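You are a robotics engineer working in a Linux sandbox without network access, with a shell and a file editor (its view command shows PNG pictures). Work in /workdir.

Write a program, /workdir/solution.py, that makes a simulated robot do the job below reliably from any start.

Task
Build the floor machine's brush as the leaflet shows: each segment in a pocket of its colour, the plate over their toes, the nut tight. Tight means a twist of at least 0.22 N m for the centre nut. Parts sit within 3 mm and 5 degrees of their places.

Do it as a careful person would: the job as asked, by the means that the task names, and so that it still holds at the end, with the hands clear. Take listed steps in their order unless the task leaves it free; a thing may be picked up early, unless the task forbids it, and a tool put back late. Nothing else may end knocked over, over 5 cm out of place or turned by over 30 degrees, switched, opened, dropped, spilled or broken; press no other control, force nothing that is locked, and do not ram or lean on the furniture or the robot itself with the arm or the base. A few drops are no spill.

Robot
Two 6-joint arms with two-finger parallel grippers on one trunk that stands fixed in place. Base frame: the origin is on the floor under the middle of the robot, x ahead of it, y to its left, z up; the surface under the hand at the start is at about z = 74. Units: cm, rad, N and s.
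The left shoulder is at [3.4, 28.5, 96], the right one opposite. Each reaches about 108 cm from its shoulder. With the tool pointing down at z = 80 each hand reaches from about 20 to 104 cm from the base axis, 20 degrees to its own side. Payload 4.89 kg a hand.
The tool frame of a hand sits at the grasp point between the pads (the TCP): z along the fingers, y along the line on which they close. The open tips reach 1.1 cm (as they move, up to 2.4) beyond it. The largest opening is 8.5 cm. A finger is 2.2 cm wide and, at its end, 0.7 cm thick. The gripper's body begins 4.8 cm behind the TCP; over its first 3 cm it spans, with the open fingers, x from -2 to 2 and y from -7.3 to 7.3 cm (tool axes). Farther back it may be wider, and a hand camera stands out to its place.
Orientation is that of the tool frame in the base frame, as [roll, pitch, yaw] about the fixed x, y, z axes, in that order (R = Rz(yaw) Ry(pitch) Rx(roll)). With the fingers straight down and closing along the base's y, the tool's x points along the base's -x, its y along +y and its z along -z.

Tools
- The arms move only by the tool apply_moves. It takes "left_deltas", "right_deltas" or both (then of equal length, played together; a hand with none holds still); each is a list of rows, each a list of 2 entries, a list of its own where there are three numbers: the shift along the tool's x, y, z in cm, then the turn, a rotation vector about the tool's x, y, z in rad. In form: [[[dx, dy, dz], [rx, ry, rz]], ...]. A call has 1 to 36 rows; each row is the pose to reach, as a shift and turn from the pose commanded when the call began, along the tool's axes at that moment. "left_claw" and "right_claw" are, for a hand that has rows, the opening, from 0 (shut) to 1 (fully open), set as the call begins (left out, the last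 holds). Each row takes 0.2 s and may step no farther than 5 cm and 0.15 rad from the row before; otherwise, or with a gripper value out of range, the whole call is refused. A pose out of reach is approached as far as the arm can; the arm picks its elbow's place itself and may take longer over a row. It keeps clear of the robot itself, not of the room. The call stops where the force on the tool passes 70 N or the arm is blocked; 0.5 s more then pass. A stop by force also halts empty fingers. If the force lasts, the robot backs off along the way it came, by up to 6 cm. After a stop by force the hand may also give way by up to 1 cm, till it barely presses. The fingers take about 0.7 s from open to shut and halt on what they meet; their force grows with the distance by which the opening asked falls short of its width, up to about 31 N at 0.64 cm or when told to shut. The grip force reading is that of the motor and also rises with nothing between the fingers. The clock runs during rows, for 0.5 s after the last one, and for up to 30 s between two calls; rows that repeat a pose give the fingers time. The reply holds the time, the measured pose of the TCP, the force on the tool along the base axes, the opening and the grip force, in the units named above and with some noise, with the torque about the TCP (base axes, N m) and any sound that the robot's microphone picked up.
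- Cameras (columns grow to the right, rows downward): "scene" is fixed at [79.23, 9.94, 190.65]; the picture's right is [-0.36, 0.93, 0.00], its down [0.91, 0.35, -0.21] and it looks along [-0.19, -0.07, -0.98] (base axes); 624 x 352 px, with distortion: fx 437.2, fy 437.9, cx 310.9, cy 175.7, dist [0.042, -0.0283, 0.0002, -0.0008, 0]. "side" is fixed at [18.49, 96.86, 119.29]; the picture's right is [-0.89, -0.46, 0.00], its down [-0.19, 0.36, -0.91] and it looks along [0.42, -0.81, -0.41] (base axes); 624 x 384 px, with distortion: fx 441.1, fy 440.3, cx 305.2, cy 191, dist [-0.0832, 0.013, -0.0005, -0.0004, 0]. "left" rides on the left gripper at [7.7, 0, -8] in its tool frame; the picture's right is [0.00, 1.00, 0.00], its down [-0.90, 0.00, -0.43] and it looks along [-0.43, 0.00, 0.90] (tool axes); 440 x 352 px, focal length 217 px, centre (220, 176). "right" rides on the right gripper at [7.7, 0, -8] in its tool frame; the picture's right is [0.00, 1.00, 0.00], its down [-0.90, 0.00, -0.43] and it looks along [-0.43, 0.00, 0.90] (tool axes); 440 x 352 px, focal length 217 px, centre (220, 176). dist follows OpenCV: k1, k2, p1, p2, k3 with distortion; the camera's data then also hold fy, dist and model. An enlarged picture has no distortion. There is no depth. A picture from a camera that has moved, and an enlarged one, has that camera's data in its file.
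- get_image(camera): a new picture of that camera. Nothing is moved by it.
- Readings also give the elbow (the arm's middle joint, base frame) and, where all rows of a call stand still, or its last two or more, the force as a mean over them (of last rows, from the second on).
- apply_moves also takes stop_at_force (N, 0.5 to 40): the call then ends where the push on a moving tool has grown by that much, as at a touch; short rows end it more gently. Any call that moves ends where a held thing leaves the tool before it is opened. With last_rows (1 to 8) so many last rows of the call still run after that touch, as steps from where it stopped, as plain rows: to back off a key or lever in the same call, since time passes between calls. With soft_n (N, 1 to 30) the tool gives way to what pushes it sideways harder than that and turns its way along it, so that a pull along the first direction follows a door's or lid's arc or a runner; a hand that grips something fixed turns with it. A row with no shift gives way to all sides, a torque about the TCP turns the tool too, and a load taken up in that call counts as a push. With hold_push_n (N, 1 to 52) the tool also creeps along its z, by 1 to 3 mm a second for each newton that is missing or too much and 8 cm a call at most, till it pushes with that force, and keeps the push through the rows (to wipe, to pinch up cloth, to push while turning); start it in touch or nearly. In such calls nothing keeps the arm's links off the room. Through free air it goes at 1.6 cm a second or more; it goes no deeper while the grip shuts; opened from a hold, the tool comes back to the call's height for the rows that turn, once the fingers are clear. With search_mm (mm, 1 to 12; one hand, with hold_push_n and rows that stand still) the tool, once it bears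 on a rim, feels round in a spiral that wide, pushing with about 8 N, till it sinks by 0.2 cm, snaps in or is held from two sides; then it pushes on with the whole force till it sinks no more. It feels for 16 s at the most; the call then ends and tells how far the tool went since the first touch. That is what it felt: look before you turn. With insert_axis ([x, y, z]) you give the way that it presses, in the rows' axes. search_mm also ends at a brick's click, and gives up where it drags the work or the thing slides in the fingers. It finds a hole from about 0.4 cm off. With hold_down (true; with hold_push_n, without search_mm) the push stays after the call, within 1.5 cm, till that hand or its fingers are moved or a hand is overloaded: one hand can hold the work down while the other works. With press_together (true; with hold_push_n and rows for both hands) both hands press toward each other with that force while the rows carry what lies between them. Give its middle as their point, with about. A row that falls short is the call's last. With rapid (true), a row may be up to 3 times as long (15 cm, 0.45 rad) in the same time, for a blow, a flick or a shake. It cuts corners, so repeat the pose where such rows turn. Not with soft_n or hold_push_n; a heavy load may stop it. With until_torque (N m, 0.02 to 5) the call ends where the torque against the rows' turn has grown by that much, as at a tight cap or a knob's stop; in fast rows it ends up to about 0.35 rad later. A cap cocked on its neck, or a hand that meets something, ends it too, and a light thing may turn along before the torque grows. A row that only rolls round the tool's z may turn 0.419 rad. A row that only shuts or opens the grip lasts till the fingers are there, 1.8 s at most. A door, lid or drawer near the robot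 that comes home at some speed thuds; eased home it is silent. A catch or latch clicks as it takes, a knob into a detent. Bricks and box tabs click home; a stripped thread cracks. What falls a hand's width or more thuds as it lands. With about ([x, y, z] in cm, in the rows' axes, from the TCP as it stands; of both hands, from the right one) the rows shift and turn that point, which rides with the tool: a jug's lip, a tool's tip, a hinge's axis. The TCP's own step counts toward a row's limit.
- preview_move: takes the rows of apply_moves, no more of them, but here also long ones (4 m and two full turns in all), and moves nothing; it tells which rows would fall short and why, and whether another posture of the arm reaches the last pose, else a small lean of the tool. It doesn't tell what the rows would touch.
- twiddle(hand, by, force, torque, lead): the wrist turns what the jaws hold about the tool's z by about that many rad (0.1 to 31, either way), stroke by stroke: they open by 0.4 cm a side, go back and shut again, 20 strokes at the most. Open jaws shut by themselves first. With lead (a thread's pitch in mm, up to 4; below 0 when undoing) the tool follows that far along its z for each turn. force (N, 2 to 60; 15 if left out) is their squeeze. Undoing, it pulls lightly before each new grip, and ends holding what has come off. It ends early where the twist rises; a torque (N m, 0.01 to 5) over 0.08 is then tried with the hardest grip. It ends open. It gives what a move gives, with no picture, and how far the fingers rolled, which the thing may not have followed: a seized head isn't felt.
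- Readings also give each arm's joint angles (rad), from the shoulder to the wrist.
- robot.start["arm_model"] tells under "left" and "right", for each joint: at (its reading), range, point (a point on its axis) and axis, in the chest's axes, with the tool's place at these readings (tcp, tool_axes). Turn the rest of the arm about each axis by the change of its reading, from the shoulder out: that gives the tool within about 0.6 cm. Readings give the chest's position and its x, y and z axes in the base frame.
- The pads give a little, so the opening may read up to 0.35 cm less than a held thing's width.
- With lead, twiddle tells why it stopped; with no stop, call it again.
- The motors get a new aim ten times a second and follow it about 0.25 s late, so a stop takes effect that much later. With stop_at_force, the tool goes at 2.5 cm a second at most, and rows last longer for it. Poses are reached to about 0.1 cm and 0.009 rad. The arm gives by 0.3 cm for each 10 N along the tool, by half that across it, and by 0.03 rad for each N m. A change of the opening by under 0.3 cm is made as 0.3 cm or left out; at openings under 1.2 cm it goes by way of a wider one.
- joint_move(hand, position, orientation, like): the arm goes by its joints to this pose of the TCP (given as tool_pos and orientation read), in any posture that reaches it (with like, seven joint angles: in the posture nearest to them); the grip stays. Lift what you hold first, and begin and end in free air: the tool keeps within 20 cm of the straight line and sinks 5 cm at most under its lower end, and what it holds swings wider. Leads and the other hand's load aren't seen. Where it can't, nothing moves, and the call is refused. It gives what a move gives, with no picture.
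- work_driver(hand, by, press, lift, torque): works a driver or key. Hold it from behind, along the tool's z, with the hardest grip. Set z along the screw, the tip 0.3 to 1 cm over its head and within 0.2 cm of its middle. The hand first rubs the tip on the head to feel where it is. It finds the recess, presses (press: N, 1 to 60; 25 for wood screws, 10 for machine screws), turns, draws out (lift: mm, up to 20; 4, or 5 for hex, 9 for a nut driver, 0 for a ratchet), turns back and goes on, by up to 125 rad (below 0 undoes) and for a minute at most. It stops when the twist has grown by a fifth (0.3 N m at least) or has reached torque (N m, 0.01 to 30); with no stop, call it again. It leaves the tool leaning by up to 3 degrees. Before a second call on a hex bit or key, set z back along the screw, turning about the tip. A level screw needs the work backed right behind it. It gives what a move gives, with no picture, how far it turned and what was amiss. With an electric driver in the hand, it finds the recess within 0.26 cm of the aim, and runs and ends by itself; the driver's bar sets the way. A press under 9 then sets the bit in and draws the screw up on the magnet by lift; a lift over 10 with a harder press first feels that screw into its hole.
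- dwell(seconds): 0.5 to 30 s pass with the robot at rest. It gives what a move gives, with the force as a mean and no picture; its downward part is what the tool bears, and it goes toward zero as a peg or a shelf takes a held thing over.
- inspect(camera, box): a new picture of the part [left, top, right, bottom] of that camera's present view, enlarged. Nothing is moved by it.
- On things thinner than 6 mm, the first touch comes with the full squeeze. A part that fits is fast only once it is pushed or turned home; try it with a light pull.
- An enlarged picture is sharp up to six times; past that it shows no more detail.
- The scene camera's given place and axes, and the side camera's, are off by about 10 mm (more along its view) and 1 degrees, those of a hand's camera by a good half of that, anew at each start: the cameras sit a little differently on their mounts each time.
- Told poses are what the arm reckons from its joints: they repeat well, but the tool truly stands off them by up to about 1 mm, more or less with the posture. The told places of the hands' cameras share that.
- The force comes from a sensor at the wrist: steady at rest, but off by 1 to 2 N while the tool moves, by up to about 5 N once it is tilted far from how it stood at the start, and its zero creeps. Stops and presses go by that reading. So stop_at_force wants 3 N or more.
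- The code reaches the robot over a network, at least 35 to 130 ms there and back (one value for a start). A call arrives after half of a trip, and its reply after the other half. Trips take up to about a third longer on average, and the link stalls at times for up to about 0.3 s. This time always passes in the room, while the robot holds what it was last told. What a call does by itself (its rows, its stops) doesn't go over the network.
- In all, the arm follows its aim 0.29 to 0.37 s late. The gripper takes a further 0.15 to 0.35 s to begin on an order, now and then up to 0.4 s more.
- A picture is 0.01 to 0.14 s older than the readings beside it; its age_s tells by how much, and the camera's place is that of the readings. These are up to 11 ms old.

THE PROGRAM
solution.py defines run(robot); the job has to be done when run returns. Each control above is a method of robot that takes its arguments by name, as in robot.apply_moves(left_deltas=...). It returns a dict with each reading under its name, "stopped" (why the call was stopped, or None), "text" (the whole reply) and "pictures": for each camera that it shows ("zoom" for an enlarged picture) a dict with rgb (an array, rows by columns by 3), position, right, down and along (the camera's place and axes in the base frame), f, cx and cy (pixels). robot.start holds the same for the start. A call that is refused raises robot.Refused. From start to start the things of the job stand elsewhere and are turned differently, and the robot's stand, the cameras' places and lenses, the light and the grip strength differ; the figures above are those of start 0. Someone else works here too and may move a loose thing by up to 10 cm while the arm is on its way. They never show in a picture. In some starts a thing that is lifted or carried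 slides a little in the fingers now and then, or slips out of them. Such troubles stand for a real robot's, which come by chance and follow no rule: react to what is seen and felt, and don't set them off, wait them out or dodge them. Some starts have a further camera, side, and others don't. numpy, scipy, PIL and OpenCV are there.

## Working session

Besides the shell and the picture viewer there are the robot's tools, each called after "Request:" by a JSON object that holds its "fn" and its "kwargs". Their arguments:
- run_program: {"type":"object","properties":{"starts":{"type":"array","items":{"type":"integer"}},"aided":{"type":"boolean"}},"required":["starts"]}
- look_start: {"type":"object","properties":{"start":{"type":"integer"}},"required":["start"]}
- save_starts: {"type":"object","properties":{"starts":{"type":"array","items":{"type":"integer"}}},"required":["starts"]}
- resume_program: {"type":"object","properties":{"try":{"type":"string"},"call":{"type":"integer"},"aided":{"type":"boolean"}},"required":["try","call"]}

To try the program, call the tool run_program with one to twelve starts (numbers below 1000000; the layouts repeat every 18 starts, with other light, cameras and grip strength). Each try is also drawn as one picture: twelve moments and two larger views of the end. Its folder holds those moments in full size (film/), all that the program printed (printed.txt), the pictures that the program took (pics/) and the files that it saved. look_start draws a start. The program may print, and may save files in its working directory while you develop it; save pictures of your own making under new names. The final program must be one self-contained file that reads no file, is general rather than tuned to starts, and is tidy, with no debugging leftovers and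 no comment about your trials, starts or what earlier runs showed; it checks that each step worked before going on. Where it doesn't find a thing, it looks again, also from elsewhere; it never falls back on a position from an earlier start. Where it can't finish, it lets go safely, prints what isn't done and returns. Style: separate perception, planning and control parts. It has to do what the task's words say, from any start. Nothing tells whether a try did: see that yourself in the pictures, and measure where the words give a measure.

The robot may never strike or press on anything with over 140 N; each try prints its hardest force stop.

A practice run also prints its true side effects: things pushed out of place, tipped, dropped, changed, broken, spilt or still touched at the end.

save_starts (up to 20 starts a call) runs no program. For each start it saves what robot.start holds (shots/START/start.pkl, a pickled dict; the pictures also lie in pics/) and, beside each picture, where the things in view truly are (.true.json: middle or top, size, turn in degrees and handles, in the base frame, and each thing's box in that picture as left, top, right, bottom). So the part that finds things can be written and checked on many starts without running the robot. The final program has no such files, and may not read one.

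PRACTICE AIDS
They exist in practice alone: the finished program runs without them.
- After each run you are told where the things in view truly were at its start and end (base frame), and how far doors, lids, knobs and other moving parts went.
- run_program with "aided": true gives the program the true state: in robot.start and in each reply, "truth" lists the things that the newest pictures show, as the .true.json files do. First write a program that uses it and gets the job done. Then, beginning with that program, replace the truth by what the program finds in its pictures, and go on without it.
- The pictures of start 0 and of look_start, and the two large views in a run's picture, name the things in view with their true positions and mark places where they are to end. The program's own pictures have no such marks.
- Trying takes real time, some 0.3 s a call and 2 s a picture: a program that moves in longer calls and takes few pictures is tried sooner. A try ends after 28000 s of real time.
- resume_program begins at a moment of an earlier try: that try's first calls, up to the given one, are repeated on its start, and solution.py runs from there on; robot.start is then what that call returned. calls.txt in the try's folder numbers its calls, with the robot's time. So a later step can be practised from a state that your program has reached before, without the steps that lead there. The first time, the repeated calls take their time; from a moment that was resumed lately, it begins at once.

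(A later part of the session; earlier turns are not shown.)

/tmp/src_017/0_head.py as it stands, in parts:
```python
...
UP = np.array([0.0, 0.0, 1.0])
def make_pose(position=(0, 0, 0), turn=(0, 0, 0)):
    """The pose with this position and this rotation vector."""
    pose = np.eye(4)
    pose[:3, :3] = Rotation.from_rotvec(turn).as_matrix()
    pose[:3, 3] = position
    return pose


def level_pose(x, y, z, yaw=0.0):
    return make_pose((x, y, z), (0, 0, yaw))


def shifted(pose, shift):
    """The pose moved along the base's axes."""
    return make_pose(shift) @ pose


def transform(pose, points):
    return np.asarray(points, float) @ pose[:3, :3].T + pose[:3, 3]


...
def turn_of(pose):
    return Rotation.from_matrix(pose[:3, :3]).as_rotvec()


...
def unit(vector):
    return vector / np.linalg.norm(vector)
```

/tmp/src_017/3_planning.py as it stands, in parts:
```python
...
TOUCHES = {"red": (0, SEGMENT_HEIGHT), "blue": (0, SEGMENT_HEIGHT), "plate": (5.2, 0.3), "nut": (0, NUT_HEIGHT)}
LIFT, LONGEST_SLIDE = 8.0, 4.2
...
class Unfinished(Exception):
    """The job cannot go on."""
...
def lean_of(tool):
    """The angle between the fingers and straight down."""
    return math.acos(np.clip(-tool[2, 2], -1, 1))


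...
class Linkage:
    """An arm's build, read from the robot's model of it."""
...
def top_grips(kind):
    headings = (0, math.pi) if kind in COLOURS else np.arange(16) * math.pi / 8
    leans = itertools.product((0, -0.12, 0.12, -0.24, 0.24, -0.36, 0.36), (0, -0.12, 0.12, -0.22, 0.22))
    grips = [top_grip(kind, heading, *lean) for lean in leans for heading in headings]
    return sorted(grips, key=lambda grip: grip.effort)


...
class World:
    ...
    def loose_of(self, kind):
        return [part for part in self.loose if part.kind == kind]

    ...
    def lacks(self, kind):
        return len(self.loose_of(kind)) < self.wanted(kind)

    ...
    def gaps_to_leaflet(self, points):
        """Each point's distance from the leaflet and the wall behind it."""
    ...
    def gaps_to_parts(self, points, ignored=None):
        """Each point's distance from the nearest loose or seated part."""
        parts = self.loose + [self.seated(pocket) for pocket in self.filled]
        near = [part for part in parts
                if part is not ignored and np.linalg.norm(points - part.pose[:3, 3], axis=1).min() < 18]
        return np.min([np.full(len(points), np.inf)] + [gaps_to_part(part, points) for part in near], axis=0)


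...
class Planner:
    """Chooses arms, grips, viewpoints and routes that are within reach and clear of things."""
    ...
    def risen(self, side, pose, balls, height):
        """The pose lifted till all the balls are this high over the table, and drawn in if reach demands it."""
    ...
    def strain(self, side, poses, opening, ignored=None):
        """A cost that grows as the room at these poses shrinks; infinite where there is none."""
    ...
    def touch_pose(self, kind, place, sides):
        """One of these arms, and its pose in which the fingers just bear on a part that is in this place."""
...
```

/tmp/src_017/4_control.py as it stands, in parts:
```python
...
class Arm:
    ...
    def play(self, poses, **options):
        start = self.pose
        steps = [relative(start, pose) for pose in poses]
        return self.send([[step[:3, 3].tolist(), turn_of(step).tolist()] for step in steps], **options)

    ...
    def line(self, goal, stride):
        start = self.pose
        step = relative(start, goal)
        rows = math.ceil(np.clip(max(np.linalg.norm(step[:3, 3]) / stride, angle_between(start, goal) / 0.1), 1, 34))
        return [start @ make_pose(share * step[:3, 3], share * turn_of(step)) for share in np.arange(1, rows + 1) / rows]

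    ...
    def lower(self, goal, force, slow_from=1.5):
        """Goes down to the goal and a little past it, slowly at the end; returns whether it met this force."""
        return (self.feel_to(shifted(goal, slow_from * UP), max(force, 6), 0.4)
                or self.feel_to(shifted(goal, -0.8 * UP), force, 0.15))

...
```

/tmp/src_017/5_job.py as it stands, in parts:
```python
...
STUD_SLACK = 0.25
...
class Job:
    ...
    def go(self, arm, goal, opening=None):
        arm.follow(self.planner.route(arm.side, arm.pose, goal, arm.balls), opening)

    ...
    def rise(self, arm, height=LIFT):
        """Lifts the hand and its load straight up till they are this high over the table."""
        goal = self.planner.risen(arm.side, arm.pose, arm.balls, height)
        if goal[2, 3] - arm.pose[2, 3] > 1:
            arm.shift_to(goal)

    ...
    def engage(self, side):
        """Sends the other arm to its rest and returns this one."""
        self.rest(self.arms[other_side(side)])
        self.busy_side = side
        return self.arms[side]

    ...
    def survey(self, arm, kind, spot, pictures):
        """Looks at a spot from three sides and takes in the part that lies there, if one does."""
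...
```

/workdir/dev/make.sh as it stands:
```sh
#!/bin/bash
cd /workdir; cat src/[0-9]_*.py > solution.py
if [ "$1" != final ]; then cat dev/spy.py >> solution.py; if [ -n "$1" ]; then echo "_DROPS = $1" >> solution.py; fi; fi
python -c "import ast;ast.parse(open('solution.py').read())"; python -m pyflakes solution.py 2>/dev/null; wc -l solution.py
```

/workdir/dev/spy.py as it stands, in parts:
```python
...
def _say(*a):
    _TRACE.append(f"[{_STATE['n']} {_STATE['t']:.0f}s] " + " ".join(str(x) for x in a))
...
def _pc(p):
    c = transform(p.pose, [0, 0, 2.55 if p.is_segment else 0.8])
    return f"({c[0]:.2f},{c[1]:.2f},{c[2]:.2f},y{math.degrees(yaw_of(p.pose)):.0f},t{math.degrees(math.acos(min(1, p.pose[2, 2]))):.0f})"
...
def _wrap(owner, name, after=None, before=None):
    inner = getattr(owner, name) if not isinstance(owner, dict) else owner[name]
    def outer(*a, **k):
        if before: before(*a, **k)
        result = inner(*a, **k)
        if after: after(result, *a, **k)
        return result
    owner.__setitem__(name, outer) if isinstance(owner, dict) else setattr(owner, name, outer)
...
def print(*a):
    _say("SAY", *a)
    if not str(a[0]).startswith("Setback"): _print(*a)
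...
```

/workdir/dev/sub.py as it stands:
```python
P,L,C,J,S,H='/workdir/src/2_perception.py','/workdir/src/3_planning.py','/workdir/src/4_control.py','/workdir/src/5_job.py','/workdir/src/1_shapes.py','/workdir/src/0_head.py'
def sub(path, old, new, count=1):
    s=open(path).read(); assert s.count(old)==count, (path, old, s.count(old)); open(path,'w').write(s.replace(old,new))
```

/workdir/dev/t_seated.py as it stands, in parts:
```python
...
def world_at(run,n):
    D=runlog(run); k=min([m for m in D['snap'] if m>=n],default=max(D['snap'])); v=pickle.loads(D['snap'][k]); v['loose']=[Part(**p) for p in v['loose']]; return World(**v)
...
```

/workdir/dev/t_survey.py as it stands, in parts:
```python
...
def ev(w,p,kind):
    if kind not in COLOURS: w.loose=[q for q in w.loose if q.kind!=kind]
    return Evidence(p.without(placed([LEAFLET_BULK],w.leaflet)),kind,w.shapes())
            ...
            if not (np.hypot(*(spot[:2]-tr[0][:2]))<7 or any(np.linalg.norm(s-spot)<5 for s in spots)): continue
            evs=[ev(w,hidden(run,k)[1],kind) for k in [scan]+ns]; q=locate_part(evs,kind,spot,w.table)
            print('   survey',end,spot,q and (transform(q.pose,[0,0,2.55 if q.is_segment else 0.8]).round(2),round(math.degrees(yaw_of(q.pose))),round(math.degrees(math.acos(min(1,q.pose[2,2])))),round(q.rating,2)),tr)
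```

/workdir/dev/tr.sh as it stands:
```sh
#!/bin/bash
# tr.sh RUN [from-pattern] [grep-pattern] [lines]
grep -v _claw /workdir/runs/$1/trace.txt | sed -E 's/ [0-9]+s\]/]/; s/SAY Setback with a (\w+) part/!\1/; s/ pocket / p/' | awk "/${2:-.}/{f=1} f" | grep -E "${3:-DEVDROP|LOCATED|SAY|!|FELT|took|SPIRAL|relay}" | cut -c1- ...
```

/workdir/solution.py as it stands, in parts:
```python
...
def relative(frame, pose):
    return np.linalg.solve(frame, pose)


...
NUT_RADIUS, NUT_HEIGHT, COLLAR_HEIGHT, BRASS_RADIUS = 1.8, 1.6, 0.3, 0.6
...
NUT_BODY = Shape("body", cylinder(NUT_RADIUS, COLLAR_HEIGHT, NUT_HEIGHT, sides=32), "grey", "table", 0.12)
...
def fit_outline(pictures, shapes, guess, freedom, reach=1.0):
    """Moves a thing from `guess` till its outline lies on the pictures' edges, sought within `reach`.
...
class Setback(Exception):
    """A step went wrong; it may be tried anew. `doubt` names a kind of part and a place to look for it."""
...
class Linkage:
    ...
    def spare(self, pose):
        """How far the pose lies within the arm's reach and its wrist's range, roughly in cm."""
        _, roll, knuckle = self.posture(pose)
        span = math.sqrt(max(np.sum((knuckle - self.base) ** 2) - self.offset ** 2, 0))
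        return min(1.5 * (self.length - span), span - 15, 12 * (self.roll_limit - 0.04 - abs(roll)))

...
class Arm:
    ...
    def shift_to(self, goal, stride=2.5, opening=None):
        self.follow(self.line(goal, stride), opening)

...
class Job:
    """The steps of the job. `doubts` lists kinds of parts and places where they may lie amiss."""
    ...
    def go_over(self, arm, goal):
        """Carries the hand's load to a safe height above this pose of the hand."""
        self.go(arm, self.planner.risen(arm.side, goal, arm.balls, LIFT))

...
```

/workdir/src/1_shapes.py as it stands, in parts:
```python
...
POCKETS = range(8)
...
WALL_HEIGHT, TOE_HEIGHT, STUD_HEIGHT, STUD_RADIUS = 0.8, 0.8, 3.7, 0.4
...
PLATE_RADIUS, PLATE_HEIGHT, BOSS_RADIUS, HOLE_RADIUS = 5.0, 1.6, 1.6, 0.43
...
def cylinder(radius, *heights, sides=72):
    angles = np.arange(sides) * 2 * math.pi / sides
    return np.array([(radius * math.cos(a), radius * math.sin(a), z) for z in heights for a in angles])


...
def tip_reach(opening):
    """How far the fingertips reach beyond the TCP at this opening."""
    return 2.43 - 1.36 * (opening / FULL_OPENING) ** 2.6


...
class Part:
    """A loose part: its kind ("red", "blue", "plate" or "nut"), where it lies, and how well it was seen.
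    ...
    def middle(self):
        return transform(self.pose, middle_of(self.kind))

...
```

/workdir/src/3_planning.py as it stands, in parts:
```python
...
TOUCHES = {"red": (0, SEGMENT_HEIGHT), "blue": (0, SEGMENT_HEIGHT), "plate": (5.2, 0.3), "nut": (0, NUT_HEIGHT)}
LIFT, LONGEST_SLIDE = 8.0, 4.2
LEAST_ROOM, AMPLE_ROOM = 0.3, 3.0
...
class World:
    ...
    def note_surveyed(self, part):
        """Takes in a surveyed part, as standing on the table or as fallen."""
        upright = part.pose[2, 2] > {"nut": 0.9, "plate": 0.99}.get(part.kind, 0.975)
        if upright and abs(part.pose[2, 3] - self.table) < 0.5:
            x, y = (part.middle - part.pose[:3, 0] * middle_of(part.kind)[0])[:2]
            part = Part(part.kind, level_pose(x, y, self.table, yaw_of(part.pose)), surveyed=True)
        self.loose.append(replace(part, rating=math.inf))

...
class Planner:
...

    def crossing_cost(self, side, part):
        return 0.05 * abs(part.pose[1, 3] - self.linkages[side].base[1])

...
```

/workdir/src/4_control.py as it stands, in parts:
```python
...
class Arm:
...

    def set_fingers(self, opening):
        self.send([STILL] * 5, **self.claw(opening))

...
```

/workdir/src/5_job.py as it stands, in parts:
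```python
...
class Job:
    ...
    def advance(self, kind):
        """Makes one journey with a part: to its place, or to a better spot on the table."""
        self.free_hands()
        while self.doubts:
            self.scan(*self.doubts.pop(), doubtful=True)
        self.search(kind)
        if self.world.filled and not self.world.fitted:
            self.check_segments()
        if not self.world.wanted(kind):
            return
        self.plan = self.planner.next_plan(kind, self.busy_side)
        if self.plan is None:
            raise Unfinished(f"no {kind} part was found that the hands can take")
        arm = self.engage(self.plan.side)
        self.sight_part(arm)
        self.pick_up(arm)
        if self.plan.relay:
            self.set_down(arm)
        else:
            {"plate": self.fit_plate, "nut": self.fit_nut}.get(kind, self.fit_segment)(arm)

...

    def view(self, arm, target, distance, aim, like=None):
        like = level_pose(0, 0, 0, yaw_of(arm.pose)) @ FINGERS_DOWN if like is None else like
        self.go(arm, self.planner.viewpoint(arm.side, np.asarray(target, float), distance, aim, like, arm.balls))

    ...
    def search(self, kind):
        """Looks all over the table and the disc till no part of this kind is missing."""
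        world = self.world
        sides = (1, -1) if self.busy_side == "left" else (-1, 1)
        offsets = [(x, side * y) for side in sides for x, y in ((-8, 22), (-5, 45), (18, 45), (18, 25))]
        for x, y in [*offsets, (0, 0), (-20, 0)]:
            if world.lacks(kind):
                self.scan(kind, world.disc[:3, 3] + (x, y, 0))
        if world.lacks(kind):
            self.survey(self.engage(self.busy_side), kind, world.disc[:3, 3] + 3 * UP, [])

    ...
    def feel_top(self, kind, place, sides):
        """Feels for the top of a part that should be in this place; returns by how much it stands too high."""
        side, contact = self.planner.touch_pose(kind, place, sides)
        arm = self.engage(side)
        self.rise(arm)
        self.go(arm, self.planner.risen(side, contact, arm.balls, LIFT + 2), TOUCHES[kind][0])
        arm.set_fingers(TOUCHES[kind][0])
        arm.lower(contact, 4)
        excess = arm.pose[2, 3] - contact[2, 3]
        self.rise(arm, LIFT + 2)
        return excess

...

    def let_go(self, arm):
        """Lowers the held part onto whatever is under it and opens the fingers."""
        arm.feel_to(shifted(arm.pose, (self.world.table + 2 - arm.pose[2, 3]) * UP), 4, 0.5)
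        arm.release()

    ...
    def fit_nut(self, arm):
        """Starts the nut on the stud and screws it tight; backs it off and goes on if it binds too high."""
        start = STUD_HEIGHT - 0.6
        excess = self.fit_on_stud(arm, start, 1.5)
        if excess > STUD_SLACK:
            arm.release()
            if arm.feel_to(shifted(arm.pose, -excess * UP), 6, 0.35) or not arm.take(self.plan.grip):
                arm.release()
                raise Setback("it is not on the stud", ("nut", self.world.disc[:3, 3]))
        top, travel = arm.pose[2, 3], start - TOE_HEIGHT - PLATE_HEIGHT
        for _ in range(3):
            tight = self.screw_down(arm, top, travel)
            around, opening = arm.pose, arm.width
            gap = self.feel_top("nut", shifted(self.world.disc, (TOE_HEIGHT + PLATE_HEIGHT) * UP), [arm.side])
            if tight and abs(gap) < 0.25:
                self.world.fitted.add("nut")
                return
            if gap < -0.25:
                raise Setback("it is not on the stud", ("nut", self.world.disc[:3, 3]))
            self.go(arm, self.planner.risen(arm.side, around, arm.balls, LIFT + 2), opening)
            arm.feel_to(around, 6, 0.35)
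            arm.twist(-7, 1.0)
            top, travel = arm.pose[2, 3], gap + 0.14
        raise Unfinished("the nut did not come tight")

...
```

```bash
cd /workdir && python - <<'EOF'
s=open('/workdir/dev/t_survey.py').read()
s=s.replace("            evs=[ev(","            w.loose=[q for q in w.loose if np.linalg.norm(q.middle-tr[0])>2.5]\n            evs=[ev(")
s=s.replace("q.is_segment else 0.8]).round(2),","q.is_segment else 0.8]).round(1).tolist(),").replace("round(q.rating,2)),tr)","round(float(q.rating),2)),tr,'| run:',re.sub(r'.*LOCATED ','',next(x for x in lines[i:] if 'LOCATED' in x)).split(', ([')[0][-22:])").replace("print('   survey',end,spot,","print('survey',end,")
open('/workdir/dev/t_survey.py','w').write(s)
EOF
timeout 560 python dev/t_survey.py red,blue 017_start39 017_start41 016_start21 016_start25 016_start27 2>&1 | grep -E "survey|==" | cut -c1-130
```

```text
== 017_start39
survey 52 ([64.0, -1.9, 77.5], -175, 94, 1.2) ([64.0, -1.9, 77.6], -175.0, 93) | run: 77.54,y-175,t94)', 1.2
survey 74 ([71.7, 18.0, 76.7], -175, 3, 1.12) ([71.6, 18.1, 76.5], -175.0, 0) | run: 76.69,y-175,t5)', 1.11
== 017_start41
survey 68 ([78.7, 10.5, 79.6], 82, 26, 1.13) ([78.7, 10.5, 79.7], 82.0, 26) | run: ,79.56,y82,t26)', 1.14
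survey 92 ([76.7, 35.3, 76.8], 82, 3, 1.04) ([76.8, 35.3, 76.5], 82.0, 0) | run: 1,76.80,y82,t3)', 1.04
survey 151 ([81.4, -30.0, 76.8], -36, 4, 1.04) ([81.6, -30.0, 76.5], -37.0, 0) | run: ,76.83,y-36,t3)', 1.05
survey 170 ([81.4, -30.0, 76.8], -36, 7, 1.05) ([81.6, -30.0, 76.5], -36.0, 0) | run: ,76.87,y-36,t4)', 1.04
survey 189 ([81.0, -29.9, 76.8], -36, 4, 0.94) ([81.4, -30.1, 76.5], -36.0, 0) | run: ,76.78,y-36,t6)', 1.06
== 016_start21
survey 125 ([70.9, -28.5, 75.5], 29, 92, 1.19) ([71.1, -28.5, 75.4], 29.0, 93) | run: ,75.46,y29,t92)', 1.19
survey 150 ([70.7, -33.6, 76.7], 75, 5, 1.07) ([71.1, -33.6, 76.5], 74.0, 0) | run: 69,76.61,y75,t5)', 1.1
survey 176 ([72.2, -3.4, 77.5], 45, 71, 1.11) ([72.4, -3.5, 77.6], 45.0, 73) | run: ,77.50,y45,t72)', 1.11
survey 183 ([72.1, -3.4, 77.2], 48, 98, 0.82) ([72.4, -3.5, 77.6], 45.0, 73) | run: None
survey 207 ([70.4, 15.0, 75.5], -1, 91, 1.16) ([70.6, 15.0, 75.4], -1.0, 93) | run: ,75.49,y-1,t92)', 1.16
survey 233 ([70.4, 15.0, 76.6], 0, 1, 1.14) ([70.4, 14.9, 76.5], 0.0, 0) | run: 8,76.61,y-0,t1)', 1.15
survey 263 ([55.9, 19.2, 76.6], 51, 3, 1.12) ([56.1, 19.1, 76.5], 51.0, 0) | run: 4,76.63,y51,t3)', 1.12
== 016_start25
survey 74 ([75.5, -0.5, 78.4], 91, 5, 0.96) ([75.5, -0.5, 77.9], 90.0, 0) | run: 5,78.19,y90,t3)', 1.06
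survey 115 ([74.6, -31.2, 75.4], -121, 92, 1.18) ([74.6, -31.2, 75.4], -121.0, 93) | run: 75.37,y-121,t90)', 1.2
survey 140 ([71.3, -32.3, 76.7], -122, 4, 1.07) ([71.4, -32.4, 76.5], -121.0, 0) | run: 76.70,y-122,t3)', 1.06
survey 178 ([69.2, 5.3, 76.2], 178, 114, 1.2) ([69.3, 5.4, 76.3], 178.0, 117) | run: 76.20,y178,t114)', 1.2
survey 204 ([68.4, 18.5, 75.4], -137, 91, 1.2) ([68.5, 18.5, 75.4], -137.0, 93) | run: 5.43,y-137,t91)', 1.21
survey 229 ([68.0, 17.3, 76.7], 89, 2, 1.11) ([68.0, 17.4, 76.5], 88.0, 0) | run: 33,76.68,y89,t2)', 1.1
survey 309 ([81.8, -27.8, 76.6], -64, 1, 1.1) ([82.0, -27.8, 76.5], -64.0, 0) | run: 1,76.62,y-64,t1)', 1.1
== 016_start27
survey 51 ([73.4, 45.5, 76.7], 23, 1, 1.08) ([73.4, 45.5, 76.5], 23.0, 0) | run: 8,76.70,y23,t1)', 1.08
survey 124 ([42.7, -7.0, 78.2], -179, 4, 1.04) ([42.6, -7.0, 77.9], -180.0, 0) | run: 78.14,y-179,t4)', 1.03
survey 154 ([58.8, 13.0, 76.3], -176, 68, 1.2) ([58.7, 13.1, 76.2], -176.0, 74) | run: 76.30,y-176,t70)', 1.2
survey 178 ([62.7, 33.2, 76.6], -177, 2, 1.12) ([62.6, 33.2, 76.5], -177.0, 0) | run: 76.59,y-177,t1)', 1.12
survey 221 ([45.1, -13.0, 78.5], -135, 5, 0.86) ([45.2, -13.1, 77.9], -135.0, 0) | run: ,78.35,y-135,t3)', 0.9
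```

```bash
cd /workdir && cat > /tmp/e5.py <<'EOF'
exec(open('dev/sub.py').read())
sub(L, "LIFT, LONGEST_SLIDE = 8.0, 4.2", "LIFT, LONGEST_SLIDE, DRAG = 8.0, 4.2, 3.0")
sub(L, '''    def crossing_cost(self''', '''    def drag_plan(self, part):
        """An arm, its pose with shut fingers on top of the part, and the level shift that frees the part most."""
        world, shifts = self.world, cylinder(DRAG, 0, sides=32)
        ends = part.middle + shifts
        shift = shifts[np.argmax(np.minimum(world.gaps_to_parts(ends, part), world.gaps_to_leaflet(ends)))]
        top = (*part.middle[:2], max(shape.corners[:, 2].max() for shape in part.shapes))
        for grip, side in itertools.product(self.top_grips["nut"], self.linkages):
            pose = make_pose(top, turn_of(grip.tool)) @ make_pose((0, 0, -tip_reach(0)))
            if self.strain(side, (pose, shifted(pose, shift), shifted(pose, LIFT * UP)), 0, part) < math.inf:
                return side, pose, shift
        raise Unfinished(f"a {part.kind} part lies where the hands cannot get at it")

    def crossing_cost(self''')
sub(C, '''    def set_fingers(self''', '''    def drag(self, shift, force):
        """Moves by a level shift, bearing down with this force."""
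        self.play(self.line(shifted(self.pose, shift), 0.2), hold_push_n=force)

    def set_fingers(self''')
sub(J, '''        if self.plan is None:
            raise Unfinished(f"no {kind} part was found that the hands can take")
''', '''        if self.plan is None:
            self.drag_free(kind)
            return
''')
sub(J, '''        side, contact = self.planner.touch_pose(kind, place, sides)
        arm = self.engage(side)
        self.rise(arm)
        self.go(arm, self.planner.risen(side, contact, arm.balls, LIFT + 2), TOUCHES[kind][0])
        arm.set_fingers(TOUCHES[kind][0])
        arm.lower(contact, 4)
        excess''', '''        side, contact = self.planner.touch_pose(kind, place, sides)
        arm = self.engage(side)
        self.touch(arm, contact, TOUCHES[kind][0])
        excess''')
sub(J, '''    def view(self, arm, target''', '''    def touch(self, arm, contact, opening):
        """Comes down from above, with the fingers at this opening, till they bear on something near this pose."""
        self.rise(arm)
        self.go(arm, self.planner.risen(arm.side, contact, arm.balls, LIFT + 2), opening)
        arm.set_fingers(opening)
        arm.lower(contact, 4)

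    def view(self, arm, target''')
sub(J, '''    def let_go(self, arm):''', '''    def drag_free(self, kind):
        """Drags a part that the fingers cannot get round into the open, with their tips on top of it."""
        part = next(iter(self.world.loose_of(kind)), None)
        if part is None:
            raise Unfinished(f"a {kind} part was not found")
        side, contact, shift = self.planner.drag_plan(part)
        arm = self.engage(side)
        self.touch(arm, contact, 0)
        self.world.loose.remove(part)
        arm.drag(shift, 5)
        self.rise(arm, LIFT + 2)
        self.survey(arm, kind, part.middle + shift, [])

    def let_go(self, arm):''')
sub(J, '''        if world.lacks(kind):
            self.survey(self.engage(self.busy_side), kind, world.disc[:3, 3] + 3 * UP, [])
''', '''        between_pockets = transform(level_pose(0, 0, 0, math.pi / 8), cylinder(10, 2, sides=len(POCKETS)))
        for spot in transform(world.disc, [3 * UP, *between_pockets]):
            if world.lacks(kind):
                self.survey(self.engage(self.busy_side), kind, spot, [])
''')
sub(J, '''        top, travel = arm.pose[2, 3], start - TOE_HEIGHT - PLATE_HEIGHT
''', '')
sub(J, '''        if excess > STUD_SLACK:
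''', '''        top, travel = arm.pose[2, 3] - excess, start - TOE_HEIGHT - PLATE_HEIGHT
        if excess > STUD_SLACK:
''')
sub(L, '''{"nut": 0.9, "plate": 0.99}''', '''{"nut": 0.85, "plate": 0.99}''')
EOF
python /tmp/e5.py; dev/make.sh final; cat > /tmp/t.py <<'EOF'
__name__='x'; exec(open('/workdir/dev/t_seated.py').read())
st=pickle.load(open('/workdir/shots/0/start.pkl','rb')); chest=np.eye(4); chest[:3,3]=st['chest position']
for run,n in (('016_start19',715),('017_start38',240)):
    w=world_at(run,n); w.loose=[]; pl=Planner(w,{s:Linkage(st['arm_model'][s],chest) for s in ('left','right')})
    for name,rot,h,r in (('up',(0,0,0),0.8,9),('side-tang',(math.pi/2,0,0),1.8,7.5),('side-rad',(0,math.pi/2,0),1.8,10.5)):
        row=[]
        for k in range(0,8,2):
            q=Part('nut',w.disc@level_pose(0,0,0,(k+.5)*math.pi/4)@make_pose((r,0,h),rot)@make_pose((0,0,-0.8)),fallen=True); w.loose=[q]
            try:
                s,pose,sh=pl.drag_plan(q); row.append((s[0],round(lean_of(pose),2),round(float(unit(sh)@unit((q.middle-w.disc[:3,3])*(1,1,0))),2)))
            except Unfinished: row.append(None)
        print(run,name,row)
EOF
python /tmp/t.py
```

```text
1952 solution.py
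016_start19 up [('l', 0.0, 1.0), ('l', 0.0, 1.0), ('l', 0.0, 1.0), ('l', 0.0, 1.0)]
016_start19 side-tang [('l', 0.0, 1.0), ('l', 0.0, 1.0), ('l', 0.0, 1.0), ('l', 0.0, 1.0)]
016_start19 side-rad [('l', 0.0, 1.0), ('l', 0.0, 1.0), ('l', 0.0, 1.0), ('l', 0.0, 1.0)]
017_start38 up [('l', 0.0, 1.0), ('l', 0.0, 1.0), ('l', 0.0, 1.0), ('r', 0.0, 1.0)]
017_start38 side-tang [('l', 0.0, 1.0), ('l', 0.0, 1.0), ('l', 0.0, 1.0), ('l', 0.0, 1.0)]
017_start38 side-rad [('l', 0.0, 1.0), ('l', 0.0, 1.0), ('l', 0.0, 1.0), ('r', 0.0, 1.0)]
```

```bash
cd /workdir && cat > dev/wedge.py <<'EOF'
_WG = {"left": 2, "rng": None, "lied": False}
_fit_nut = Job.fit_nut
def _wedge_fit_nut(job, arm):
    rng = _WG["rng"]
    if _WG["left"] <= 0: return _fit_nut(job, arm)
    _WG["left"] -= 1
    for _ in range(20):
        r, k = rng.uniform(7, 9.5), rng.integers(8)
        spot = job.world.disc @ level_pose(0, 0, 0, (k + rng.uniform(0.35, 0.65)) * math.pi / 4) @ make_pose((r, 0, 6.5))
        goal = make_pose(spot[:3, 3] - (arm.pose @ arm.load.pose)[:3, 3]) @ arm.pose
        if job.planner.linkages[arm.side].spare(goal) > 1.5: break
    _say("DEVDROP wedge", round(r, 1), k)
    job.go_over(arm, goal); arm.shift_to(goal); arm.load = None; arm.set_fingers(6); job.rise(arm, 14)
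    raise Setback("dev", ("nut", arm.pose[:3, 3]))
Job.fit_nut = _wedge_fit_nut
def _lie(planner, kind, side):
    if kind == "nut" and _WG["rng"] is None:
        _WG["rng"] = np.random.default_rng(int(planner.world.disc[0, 3] * 1000))
        if _WG["rng"].random() < 0.5 and planner.world.loose_of("nut"):
            nut = planner.world.loose_of("nut")[0]; _say("DEVDROP lie"); _WG["left"] = 1
            nut.pose, nut.fallen, nut.surveyed = nut.pose @ make_pose((0, 0, NUT_HEIGHT), (math.pi, 0, 0)), True, True
            _WG["lied"] = True
_wrap(Planner, "next_plan", before=_lie)
_orient = orient_nut
def orient_nut(pictures, pose):
    q = pose @ make_pose((0, 0, NUT_HEIGHT), (math.pi, 0, 0)) if pose[2, 2] < 0 else pose
    _say("ORIENT", round(-relative(q, fit_outline(pictures, [NUT_BODY], q, (0.3, 0.3, 0.3, 0, 0, 0), 0.4).pose)[2, 3], 2))
    pose = _orient(pictures, pose)
    if _WG["lied"]:
        _WG["lied"] = False; _say("DEVDROP lie again")
        return pose @ make_pose((0, 0, NUT_HEIGHT), (math.pi, 0, 0))
    return pose
_wrap(Planner, "drag_plan", lambda r, pl, part: _say("DRAG", _pc(part), r[0], np.round(r[2], 1)))
EOF
dev/make.sh; cat dev/wedge.py >> solution.py; python -c "import solution"
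```

```text
2055 solution.py
```

Request:
{"fn": "run_program", "kwargs": {"starts": [43,44,45,46,47,48], "aided": true}}

```text
start 43: the program ran to its end; ended at 1260 s after 512 calls; force stops 0; side effects: none; picture: runs/018_start43/film.png
truly, at the start (base frame, cm): brush disc middle [75.5, -9.0, 76.5], turned -90.0 degrees; brush segment middle [64.0, 12.6, 76.5], turned 132.0 degrees; brush segment middle [77.5, 20.7, 76.5], turned 123.0 degrees; brush segment middle [78.1, -38.4, 76.5], turned -21.0 degrees; brush segment middle [74.8, 11.3, 76.5], turned -157.0 degrees; brush segment middle [75.0, -29.3, 76.5], turned -142.0 degrees; brush segment middle [89.0, -53.1, 76.5], turned -93.0 degrees; brush segment middle [77.8, 35.0, 76.5], turned -44.0 degrees; brush segment middle [69.3, -47.9, 76.5], turned 65.0 degrees; clamp plate middle [92.9, 21.7, 74.8], turned -132.0 degrees; centre nut middle [87.6, -35.3, 74.8], turned 161.0 degrees
truly, at the end (base frame, cm): brush disc middle [75.5, -9.0, 76.5], turned -90.0 degrees; brush segment middle [75.5, -0.4, 77.9], turned 90.0 degrees; brush segment middle [69.5, -3.0, 77.9], turned 135.0 degrees; brush segment middle [84.0, -8.9, 77.9], turned 0.0 degrees; brush segment middle [69.5, -15.0, 77.9], turned -135.0 degrees; brush segment middle [75.5, -17.5, 77.9], turned -90.0 degrees; brush segment middle [81.5, -15.0, 77.9], turned -45.0 degrees; brush segment middle [67.0, -9.0, 77.9], turned -180.0 degrees; brush segment middle [81.6, -3.0, 77.9], turned 45.0 degrees; clamp plate middle [75.5, -9.0, 77.0], turned -122.0 degrees; centre nut middle [72.3, 3.5, 77.2], turned -121.0 degrees
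truly, parts that move: light switch rocker turns from -7 (shut) to 7 (open) degrees: 7 at the start, 7 to 7 on the way, 7 at the end
Stopped: a nut part was not found
Not done: the nut is not tight
calls 512 robot 1260s real 586s

start 44: the program ran to its end; ended at 755 s after 328 calls; force stops 0; side effects: none; picture: runs/018_start44/film.png
truly, at the start (base frame, cm): brush disc middle [59.3, 8.3, 76.5], turned -83.0 degrees; brush segment middle [48.2, 28.8, 76.5], turned -16.0 degrees; brush segment middle [50.2, 42.5, 76.5], turned -155.0 degrees; brush segment middle [45.0, -18.8, 76.5], turned -8.0 degrees; brush segment middle [48.2, 51.8, 76.5], turned -33.0 degrees; brush segment middle [70.5, -13.3, 76.5], turned 139.0 degrees; brush segment middle [68.4, -42.4, 76.5], turned 57.0 degrees; brush segment middle [61.0, 56.8, 76.5], turned 22.0 degrees; brush segment middle [62.5, -29.6, 76.5], turned 98.0 degrees; clamp plate middle [74.5, 39.9, 74.8], turned 90.0 degrees; centre nut middle [84.2, -22.7, 74.8], turned -91.0 degrees; brush leaflet middle [87.3, 11.5, 87.3], turned -88.0 degrees
truly, at the end (base frame, cm): brush disc middle [59.4, 8.3, 76.5], turned -84.0 degrees; brush segment middle [67.9, 9.2, 77.9], turned 6.0 degrees; brush segment middle [54.0, 1.6, 77.9], turned -129.0 degrees; brush segment middle [60.3, -0.1, 77.9], turned -84.0 degrees; brush segment middle [66.1, 2.9, 77.9], turned -39.0 degrees; brush segment middle [51.0, 7.4, 77.9], turned -174.0 degrees; brush segment middle [64.8, 14.8, 77.9], turned 51.0 degrees; brush segment middle [58.6, 16.8, 77.9], turned 96.0 degrees; brush segment middle [52.8, 13.7, 77.9], turned 141.0 degrees; clamp plate middle [59.4, 8.2, 77.0], turned 90.0 degrees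; centre nut middle [56.7, -0.6, 77.2], turned -169.0 degrees
truly, parts that move: light switch rocker turns from -7 (shut) to 7 (open) degrees: 7 at the start, 7 to 7 on the way, 7 at the end
Stopped: a nut part was not found
Not done: the nut is not tight
calls 328 robot 755s real 360s

start 45: the program ran to its end; ended at 1092 s after 381 calls; force stops 0; side effects: none; picture: runs/018_start45/film.png
truly, at the start (base frame, cm): brush disc middle [50.9, -7.0, 76.5], turned 0.0 degrees; brush segment middle [71.6, 7.2, 76.5], turned 1.0 degrees; brush segment middle [75.5, 33.7, 76.5], turned -90.0 degrees; brush segment middle [64.5, -37.0, 76.5], turned -66.0 degrees; brush segment middle [55.6, 17.9, 76.5], turned 149.0 degrees; brush segment middle [71.1, -17.1, 76.5], turned 169.0 degrees; brush segment middle [57.2, -46.1, 76.5], turned -7.0 degrees; brush segment middle [67.5, 41.3, 76.5], turned 15.0 degrees; brush segment middle [84.1, -32.0, 76.5], turned 21.0 degrees; clamp plate middle [71.9, 20.1, 74.8], turned -2.0 degrees; centre nut middle [50.3, -31.3, 74.8], turned 35.0 degrees; brush leaflet middle [88.4, -4.0, 87.3], turned -90.0 degrees
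truly, at the end (base frame, cm): brush disc middle [50.9, -7.0, 76.5], turned 0.0 degrees; brush segment middle [59.4, -7.0, 78.0], turned 0.0 degrees; brush segment middle [56.9, -13.0, 78.0], turned -45.0 degrees; brush segment middle [42.4, -6.9, 78.0], turned -180.0 degrees; brush segment middle [44.9, -0.9, 78.0], turned 135.0 degrees; brush segment middle [50.9, -15.5, 78.0], turned -90.0 degrees; brush segment middle [44.9, -13.0, 78.0], turned -135.0 degrees; brush segment middle [50.9, 1.6, 78.0], turned 90.0 degrees; brush segment middle [56.9, -1.0, 78.0], turned 45.0 degrees; clamp plate middle [50.9, -7.0, 77.0], turned -1.0 degrees; centre nut middle [50.9, -7.0, 78.6], turned -149.0 degrees
The brush is built.
calls 381 robot 1092s real 548s

start 46: the program ran to its end; ended at 1435 s after 481 calls; force stops 0; side effects: none; picture: runs/018_start46/film.png
truly, at the start (base frame, cm): brush disc middle [70.9, 7.0, 76.5], turned 82.0 degrees; brush segment middle [75.6, 43.3, 76.5], turned 100.0 degrees; brush segment middle [53.0, 38.5, 76.5], turned -68.0 degrees; brush segment middle [89.8, -38.1, 76.5], turned -89.0 degrees; brush segment middle [77.5, 32.3, 76.5], turned 80.0 degrees; brush segment middle [66.2, -36.1, 76.5], turned -158.0 degrees; brush segment middle [76.3, -20.7, 76.5], turned -61.0 degrees; brush segment middle [69.3, 44.7, 76.5], turned 91.0 degrees; brush segment middle [99.0, -24.9, 76.5], turned -109.0 degrees; clamp plate middle [96.8, 40.2, 74.8], turned 116.0 degrees; centre nut middle [88.5, -13.5, 74.8], turned 61.0 degrees
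truly, at the end (base frame, cm): brush disc middle [71.2, 7.2, 76.5], turned 82.0 degrees; brush segment middle [70.1, -1.2, 78.0], turned -98.0 degrees; brush segment middle [66.1, 14.0, 78.0], turned 127.0 degrees; brush segment middle [62.9, 8.4, 78.0], turned 172.0 degrees; brush segment middle [78.0, 12.4, 78.0], turned 37.0 degrees; brush segment middle [72.4, 15.6, 78.0], turned 82.0 degrees; brush segment middle [76.4, 0.5, 78.0], turned -54.0 degrees; brush segment middle [79.7, 6.1, 78.0], turned -8.0 degrees; brush segment middle [64.4, 2.1, 78.0], turned -143.0 degrees; clamp plate middle [71.2, 7.2, 77.0], turned 117.0 degrees; centre nut middle [71.2, 7.2, 78.6], turned -52.0 degrees
truly, parts that move: light switch rocker turns from -7 (shut) to 7 (open) degrees: 7 at the start, 7 to 7 on the way, 7 at the end
The brush is built.
calls 481 robot 1435s real 699s

start 47: the program ran to its end; ended at 951 s after 382 calls; force stops 0; side effects: none; picture: runs/018_start47/film.png
truly, at the start (base frame, cm): brush disc middle [64.7, -22.5, 76.5], turned -92.0 degrees; brush segment middle [66.8, 0.1, 76.5], turned 135.0 degrees; brush segment middle [62.8, 20.9, 76.5], turned 64.0 degrees; brush segment middle [63.8, -60.3, 76.5], turned 40.0 degrees; brush segment middle [71.3, 40.7, 76.5], turned 19.0 degrees; brush segment middle [78.0, -44.8, 76.5], turned -43.0 degrees; brush segment middle [66.3, -51.9, 76.5], turned -8.0 degrees; brush segment middle [70.1, 26.7, 76.5], turned -94.0 degrees; brush segment middle [66.2, -42.9, 76.5], turned -25.0 degrees; clamp plate middle [80.7, 19.7, 74.8], turned 147.0 degrees; centre nut middle [51.1, -48.4, 74.8], turned 172.0 degrees; brush leaflet middle [91.3, -11.0, 87.3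], turned -91.0 degrees
truly, at the end (base frame, cm): brush disc middle [64.7, -22.5, 76.5], turned -92.0 degrees; brush segment middle [65.0, -14.0, 77.9], turned 88.0 degrees; brush segment middle [70.9, -16.6, 77.9], turned 43.0 degrees; brush segment middle [64.5, -31.0, 77.9], turned -92.0 degrees; brush segment middle [58.6, -28.3, 77.9], turned -137.0 degrees; brush segment middle [73.2, -22.8, 77.9], turned -2.0 degrees; brush segment middle [70.6, -28.7, 77.9], turned -47.0 degrees; brush segment middle [56.2, -22.2, 77.9], turned 178.0 degrees; brush segment middle [58.9, -16.3, 77.9], turned 133.0 degrees; clamp plate middle [64.6, -22.5, 77.0], turned 147.0 degrees; centre nut middle [69.7, -32.9, 77.2], turned -44.0 degrees
truly, parts that move: light switch rocker turns from -7 (shut) to 7 (open) degrees: 7 at the start, 7 to 7 on the way, 7 at the end
Stopped: a nut part was not found
Not done: the nut is not tight
calls 382 robot 951s real 451s

start 48: the program ran to its end; ended at 1442 s after 522 calls; force stops 0; side effects: none; picture: runs/018_start48/film.png
truly, at the start (base frame, cm): brush disc middle [61.0, 2.9, 76.5], turned -118.0 degrees; brush segment middle [65.8, 28.2, 76.5], turned 18.0 degrees; brush segment middle [66.2, 38.6, 76.5], turned 141.0 degrees; brush segment middle [43.0, -29.9, 76.5], turned -127.0 degrees; brush segment middle [49.1, 32.8, 76.5], turned -83.0 degrees; brush segment middle [78.1, -27.8, 76.5], turned 164.0 degrees; brush segment middle [56.6, -33.7, 76.5], turned -119.0 degrees; brush segment middle [73.0, 47.6, 76.5], turned 179.0 degrees; brush segment middle [66.3, -42.5, 76.5], turned 120.0 degrees; clamp plate middle [81.7, 36.3, 74.8], turned 133.0 degrees; centre nut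 middle [88.4, -25.3, 74.8], turned 27.0 degrees; brush leaflet middle [91.4, 4.6, 87.3], turned -91.0 degrees
truly, at the end (base frame, cm): brush disc middle [61.2, 2.9, 76.5], turned -119.0 degrees; brush segment middle [57.1, -4.5, 78.0], turned -119.0 degrees; brush segment middle [69.4, 5.2, 78.0], turned 16.0 degrees; brush segment middle [68.7, -1.2, 78.0], turned -29.0 degrees; brush segment middle [58.9, 11.1, 78.0], turned 106.0 degrees; brush segment middle [53.8, 7.0, 78.0], turned 151.0 degrees; brush segment middle [63.6, -5.2, 78.0], turned -74.0 degrees; brush segment middle [65.4, 10.3, 78.0], turned 61.0 degrees; brush segment middle [53.1, 0.5, 78.0], turned -164.0 degrees; clamp plate middle [61.3, 2.9, 77.0], turned 133.0 degrees; centre nut middle [61.2, 2.9, 78.6], turned 163.0 degrees
The brush is built.
calls 522 robot 1442s real 708s
```

```bash
cd /workdir; for s in 43 44 45 46 47 48; do echo "== $s"; W=105 dev/tr.sh 018_start$s "PICK nut" "DEVDROP|LOCATED \(|DRAG|ORIENT|!|relay|took|FELT" 30 | sed -E "s/\('nut', //; s/ PICK nut \([^)]*\)//"; done
```

```text
== 43
[267] DEVDROP wedge 8.4 1
[271] !nut: dev
[280] ORIENT -0.0
[280] LOCATED '(79.79,0.14,76.80,y-13,t24)', 1.35, ([79.8, 0.1, 76.9], 21.0, 152))
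[281] left pNone relay w 3.7 lean 11 30 up 116.7
[286] took True 3.78
[302] ORIENT 0.33
[302] LOCATED '(74.31,15.09,74.75,y34,t165)', 1.31, ([74.1, 15.0, 74.8], 22.0, 180))
[302] left pNone relay w 3.7 lean 45 30 side 214.5
[307] took False 0.0
[309] !nut: the fingers missed it
[319] ORIENT 0.27
[319] LOCATED '(80.98,14.39,74.70,y92,t179)', 1.35, ([80.9, 14.4, 74.8], 22.0, 180))
[319] left pNone relay w 3.7 lean 44 45 side 217.1
[324] took True 3.74
[340] ORIENT -0.02
[340] LOCATED '(76.50,18.34,75.68,y-39,t87)', 1.33, ([76.5, 18.4, 75.8], -42.0, 90))
[340] left pNone relay w 3.7 lean 43 45 up 116.6
[346] took True 3.51
[347] !nut: it slipped out of the fingers
[357] ORIENT 0.29
[357] LOCATED '(78.75,15.01,74.68,y69,t180)', 1.34, ([78.7, 15.0, 74.8], -98.0, 180))
[357] left pNone relay w 3.7 lean 45 45 side 217.2
[362] took True 3.55
[368] !nut: the left arm did not get there (None)
[378] ORIENT 0.26
[378] LOCATED '(77.00,21.07,75.67,y-159,t92)', 1.21, ([77.0, 21.1, 75.8], -156.0, 90))
[378] left pNone relay w 3.7 lean 32 60 up 118.4
[384] took True 3.51
[400] ORIENT 0.03
== 44
[229] DEVDROP wedge 7.2 5
[233] !nut: dev
== 45
[185] right pNone relay w 3.7 lean 45 45 side 216.4
[190] took True 3.72
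[206] ORIENT -0.0
[206] DEVDROP lie again
[206] LOCATED '(52.74,-32.61,75.66,y126,t92)', 1.35, ([52.8, -32.6, 75.8], -45.0, 90))
[206] right pNone relay w 3.7 lean 32 60 up 117.8
[211] took True 3.52
[227] ORIENT 0.3
[227] LOCATED '(53.19,-32.91,74.70,y22,t169)', 1.28, ([53.2, -33.0, 74.8], -151.0, 180))
[227] right pNone relay w 3.7 lean 34 45 side 214.2
[233] took True 3.76
[249] ORIENT 0.28
[249] LOCATED '(53.58,-32.64,75.65,y66,t90)', 1.28, ([53.7, -32.6, 75.8], -115.0, 90))
[249] right pNone relay w 3.7 lean 46 45 up 116.5
[254] took True 3.64
[270] ORIENT 0.1
[270] LOCATED '(53.16,-32.81,74.71,y51,t13)', 1.3, ([53.2, -32.9, 74.8], -134.0, 0))
[277] DEVDROP wedge 9.0 0
[281] !nut: dev
[308] ORIENT -0.3
[308] LOCATED '(60.39,-3.03,76.20,y-22,t5)', 1.27, ([60.4, -3.1, 76.2], -107.0, 0))
[308] DRAG (60.39,-3.03,76.20,y-22,t5) left [2.8 1.1 0. ]
[323] ORIENT -0.07
[323] LOCATED '(63.10,-1.89,76.20,y16,t22)', 1.23, ([62.9, -2.1, 76.2], -107.0, 0))
[323] DRAG (63.10,-1.89,76.20,y16,t22) left [2.8 1.1 0. ]
[339] ORIENT -0.0
[339] LOCATED '(65.40,-1.12,75.15,y12,t22)', 1.48, ([65.4, -1.2, 75.2], -100.0, 24))
[347] !nut: it has slid in the fingers
[379] FELT nut -0.04
== 46
[191] right pNone relay w 3.7 lean 45 45 side 217.9
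[197] took True 3.63
[213] ORIENT 0.29
[213] DEVDROP lie again
[213] LOCATED '(86.25,-20.94,75.73,y1,t90)', 1.44, ([86.1, -21.1, 75.8], -180.0, 90))
[213] right pNone relay w 3.7 lean 45 45 up 116.9
[218] took True 3.53
[234] ORIENT 0.34
[234] LOCATED '(86.00,-20.79,74.82,y58,t178)', 1.5, ([85.8, -20.9, 74.8], -96.0, 180))
[234] right pNone relay w 3.7 lean 44 45 side 216.7
[240] took True 3.56
[256] ORIENT 0.28
[256] LOCATED '(86.03,-20.86,75.76,y12,t90)', 1.43, ([85.9, -21.0, 75.8], -169.0, 90))
[256] right pNone relay w 3.7 lean 45 45 up 117.1
[261] took True 3.56
[267] !nut: the right arm did not get there (None)
[277] ORIENT 0.08
[277] LOCATED '(86.05,-20.86,74.78,y2,t2)', 1.5, ([85.9, -21.0, 74.8], 112.0, 0))
[284] DEVDROP wedge 7.4 2
[288] !nut: dev
[298] ORIENT 0.0
[298] LOCATED '(69.07,18.23,76.61,y1,t12)', 1.45, ([69.0, 18.1, 76.6], -168.0, 167))
[300] left pNone relay w 3.7 lean 3 15 up 111.3
[305] took True 3.17
[321] ORIENT 0.31
[321] LOCATED '(64.54,30.06,74.67,y31,t178)', 1.4, ([64.5, 30.1, 74.8], -162.0, 180))
[321] left pNone relay w 3.7 lean 43 45 side 216.0
[326] took True 3.8
[343] ORIENT 0.14
[343] LOCATED '(62.72,32.93,75.61,y-15,t87)', 1.37, ([62.7, 32.9, 75.8], 166.0, 90))
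== 47
[190] right pNone relay w 3.7 lean 45 45 side 216.2
[195] took True 3.76
[211] ORIENT 0.26
[211] DEVDROP lie again
[211] LOCATED '(49.29,-47.93,75.66,y-29,t87)', 1.32, ([49.4, -48.0, 75.8], 179.0, 90))
[211] right pNone relay w 3.7 lean 43 45 up 115.6
[216] took True 3.56
[232] ORIENT 0.34
[232] LOCATED '(49.99,-47.92,74.72,y-13,t179)', 1.28, ([50.0, -48.1, 74.8], -144.0, 180))
[232] right pNone relay w 3.7 lean 44 45 side 216.0
[237] took True 3.8
[253] ORIENT -0.02
[253] LOCATED '(49.51,-47.44,75.63,y83,t87)', 1.3, ([49.5, -47.6, 75.8], 122.0, 90))
[253] right pNone relay w 3.7 lean 45 45 up 116.2
[259] took True 3.8
[275] ORIENT 0.04
[275] LOCATED '(50.03,-48.06,74.72,y14,t2)', 1.28, ([50.0, -48.2, 74.8], 103.0, 0))
[282] DEVDROP wedge 8.7 6
[286] !nut: dev
== 48
[218] DEVDROP wedge 8.9 3
[222] !nut: dev
[280] ORIENT -0.0
[280] LOCATED '(53.97,10.56,77.01,y-178,t33)', 1.13, ([53.9, 10.6, 77.0], 168.0, 150))
[280] left pNone relay w 3.7 lean 3 30 up 113.5
[286] took True 3.58
[302] ORIENT 0.35
[302] LOCATED '(47.04,21.08,74.74,y143,t178)', 1.24, None)
[302] left pNone relay w 3.7 lean 43 45 side 216.4
[307] took True 3.52
[323] ORIENT -0.04
[323] LOCATED '(46.94,20.98,75.71,y-39,t88)', 1.37, ([46.9, 21.0, 75.8], 144.0, 90))
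[323] left pNone relay w 3.7 lean 43 45 up 116.5
[329] took True 3.52
[345] ORIENT 0.05
[345] LOCATED '(47.02,21.00,74.75,y47,t5)', 1.26, ([46.9, 21.0, 74.8], 72.0, 0))
[352] DEVDROP wedge 7.1 0
[356] !nut: dev
[373] ORIENT 0.37
[373] LOCATED '(74.46,2.38,76.15,y-11,t176)', 1.17, ([74.3, 2.4, 76.2], -129.0, 180))
[373] left pNone relay w 3.7 lean 4 0 side 313.1
[378] took True 3.81
[394] ORIENT 0.3
[394] LOCATED '(71.06,24.00,74.74,y159,t177)', 1.25, ([70.9, 24.0, 74.8], -129.0, 180))
[394] left pNone relay w 3.7 lean 42 45 side 216.1
[399] took True 3.68
[422] ORIENT 0.15
[422] LOCATED '(70.64,23.78,75.68,y-145,t84)', 1.24, ([70.5, 23.8, 75.8], 26.0, 90))
[422] left pNone relay w 3.7 lean 41 45 up 116.0
[427] took True 3.71
```

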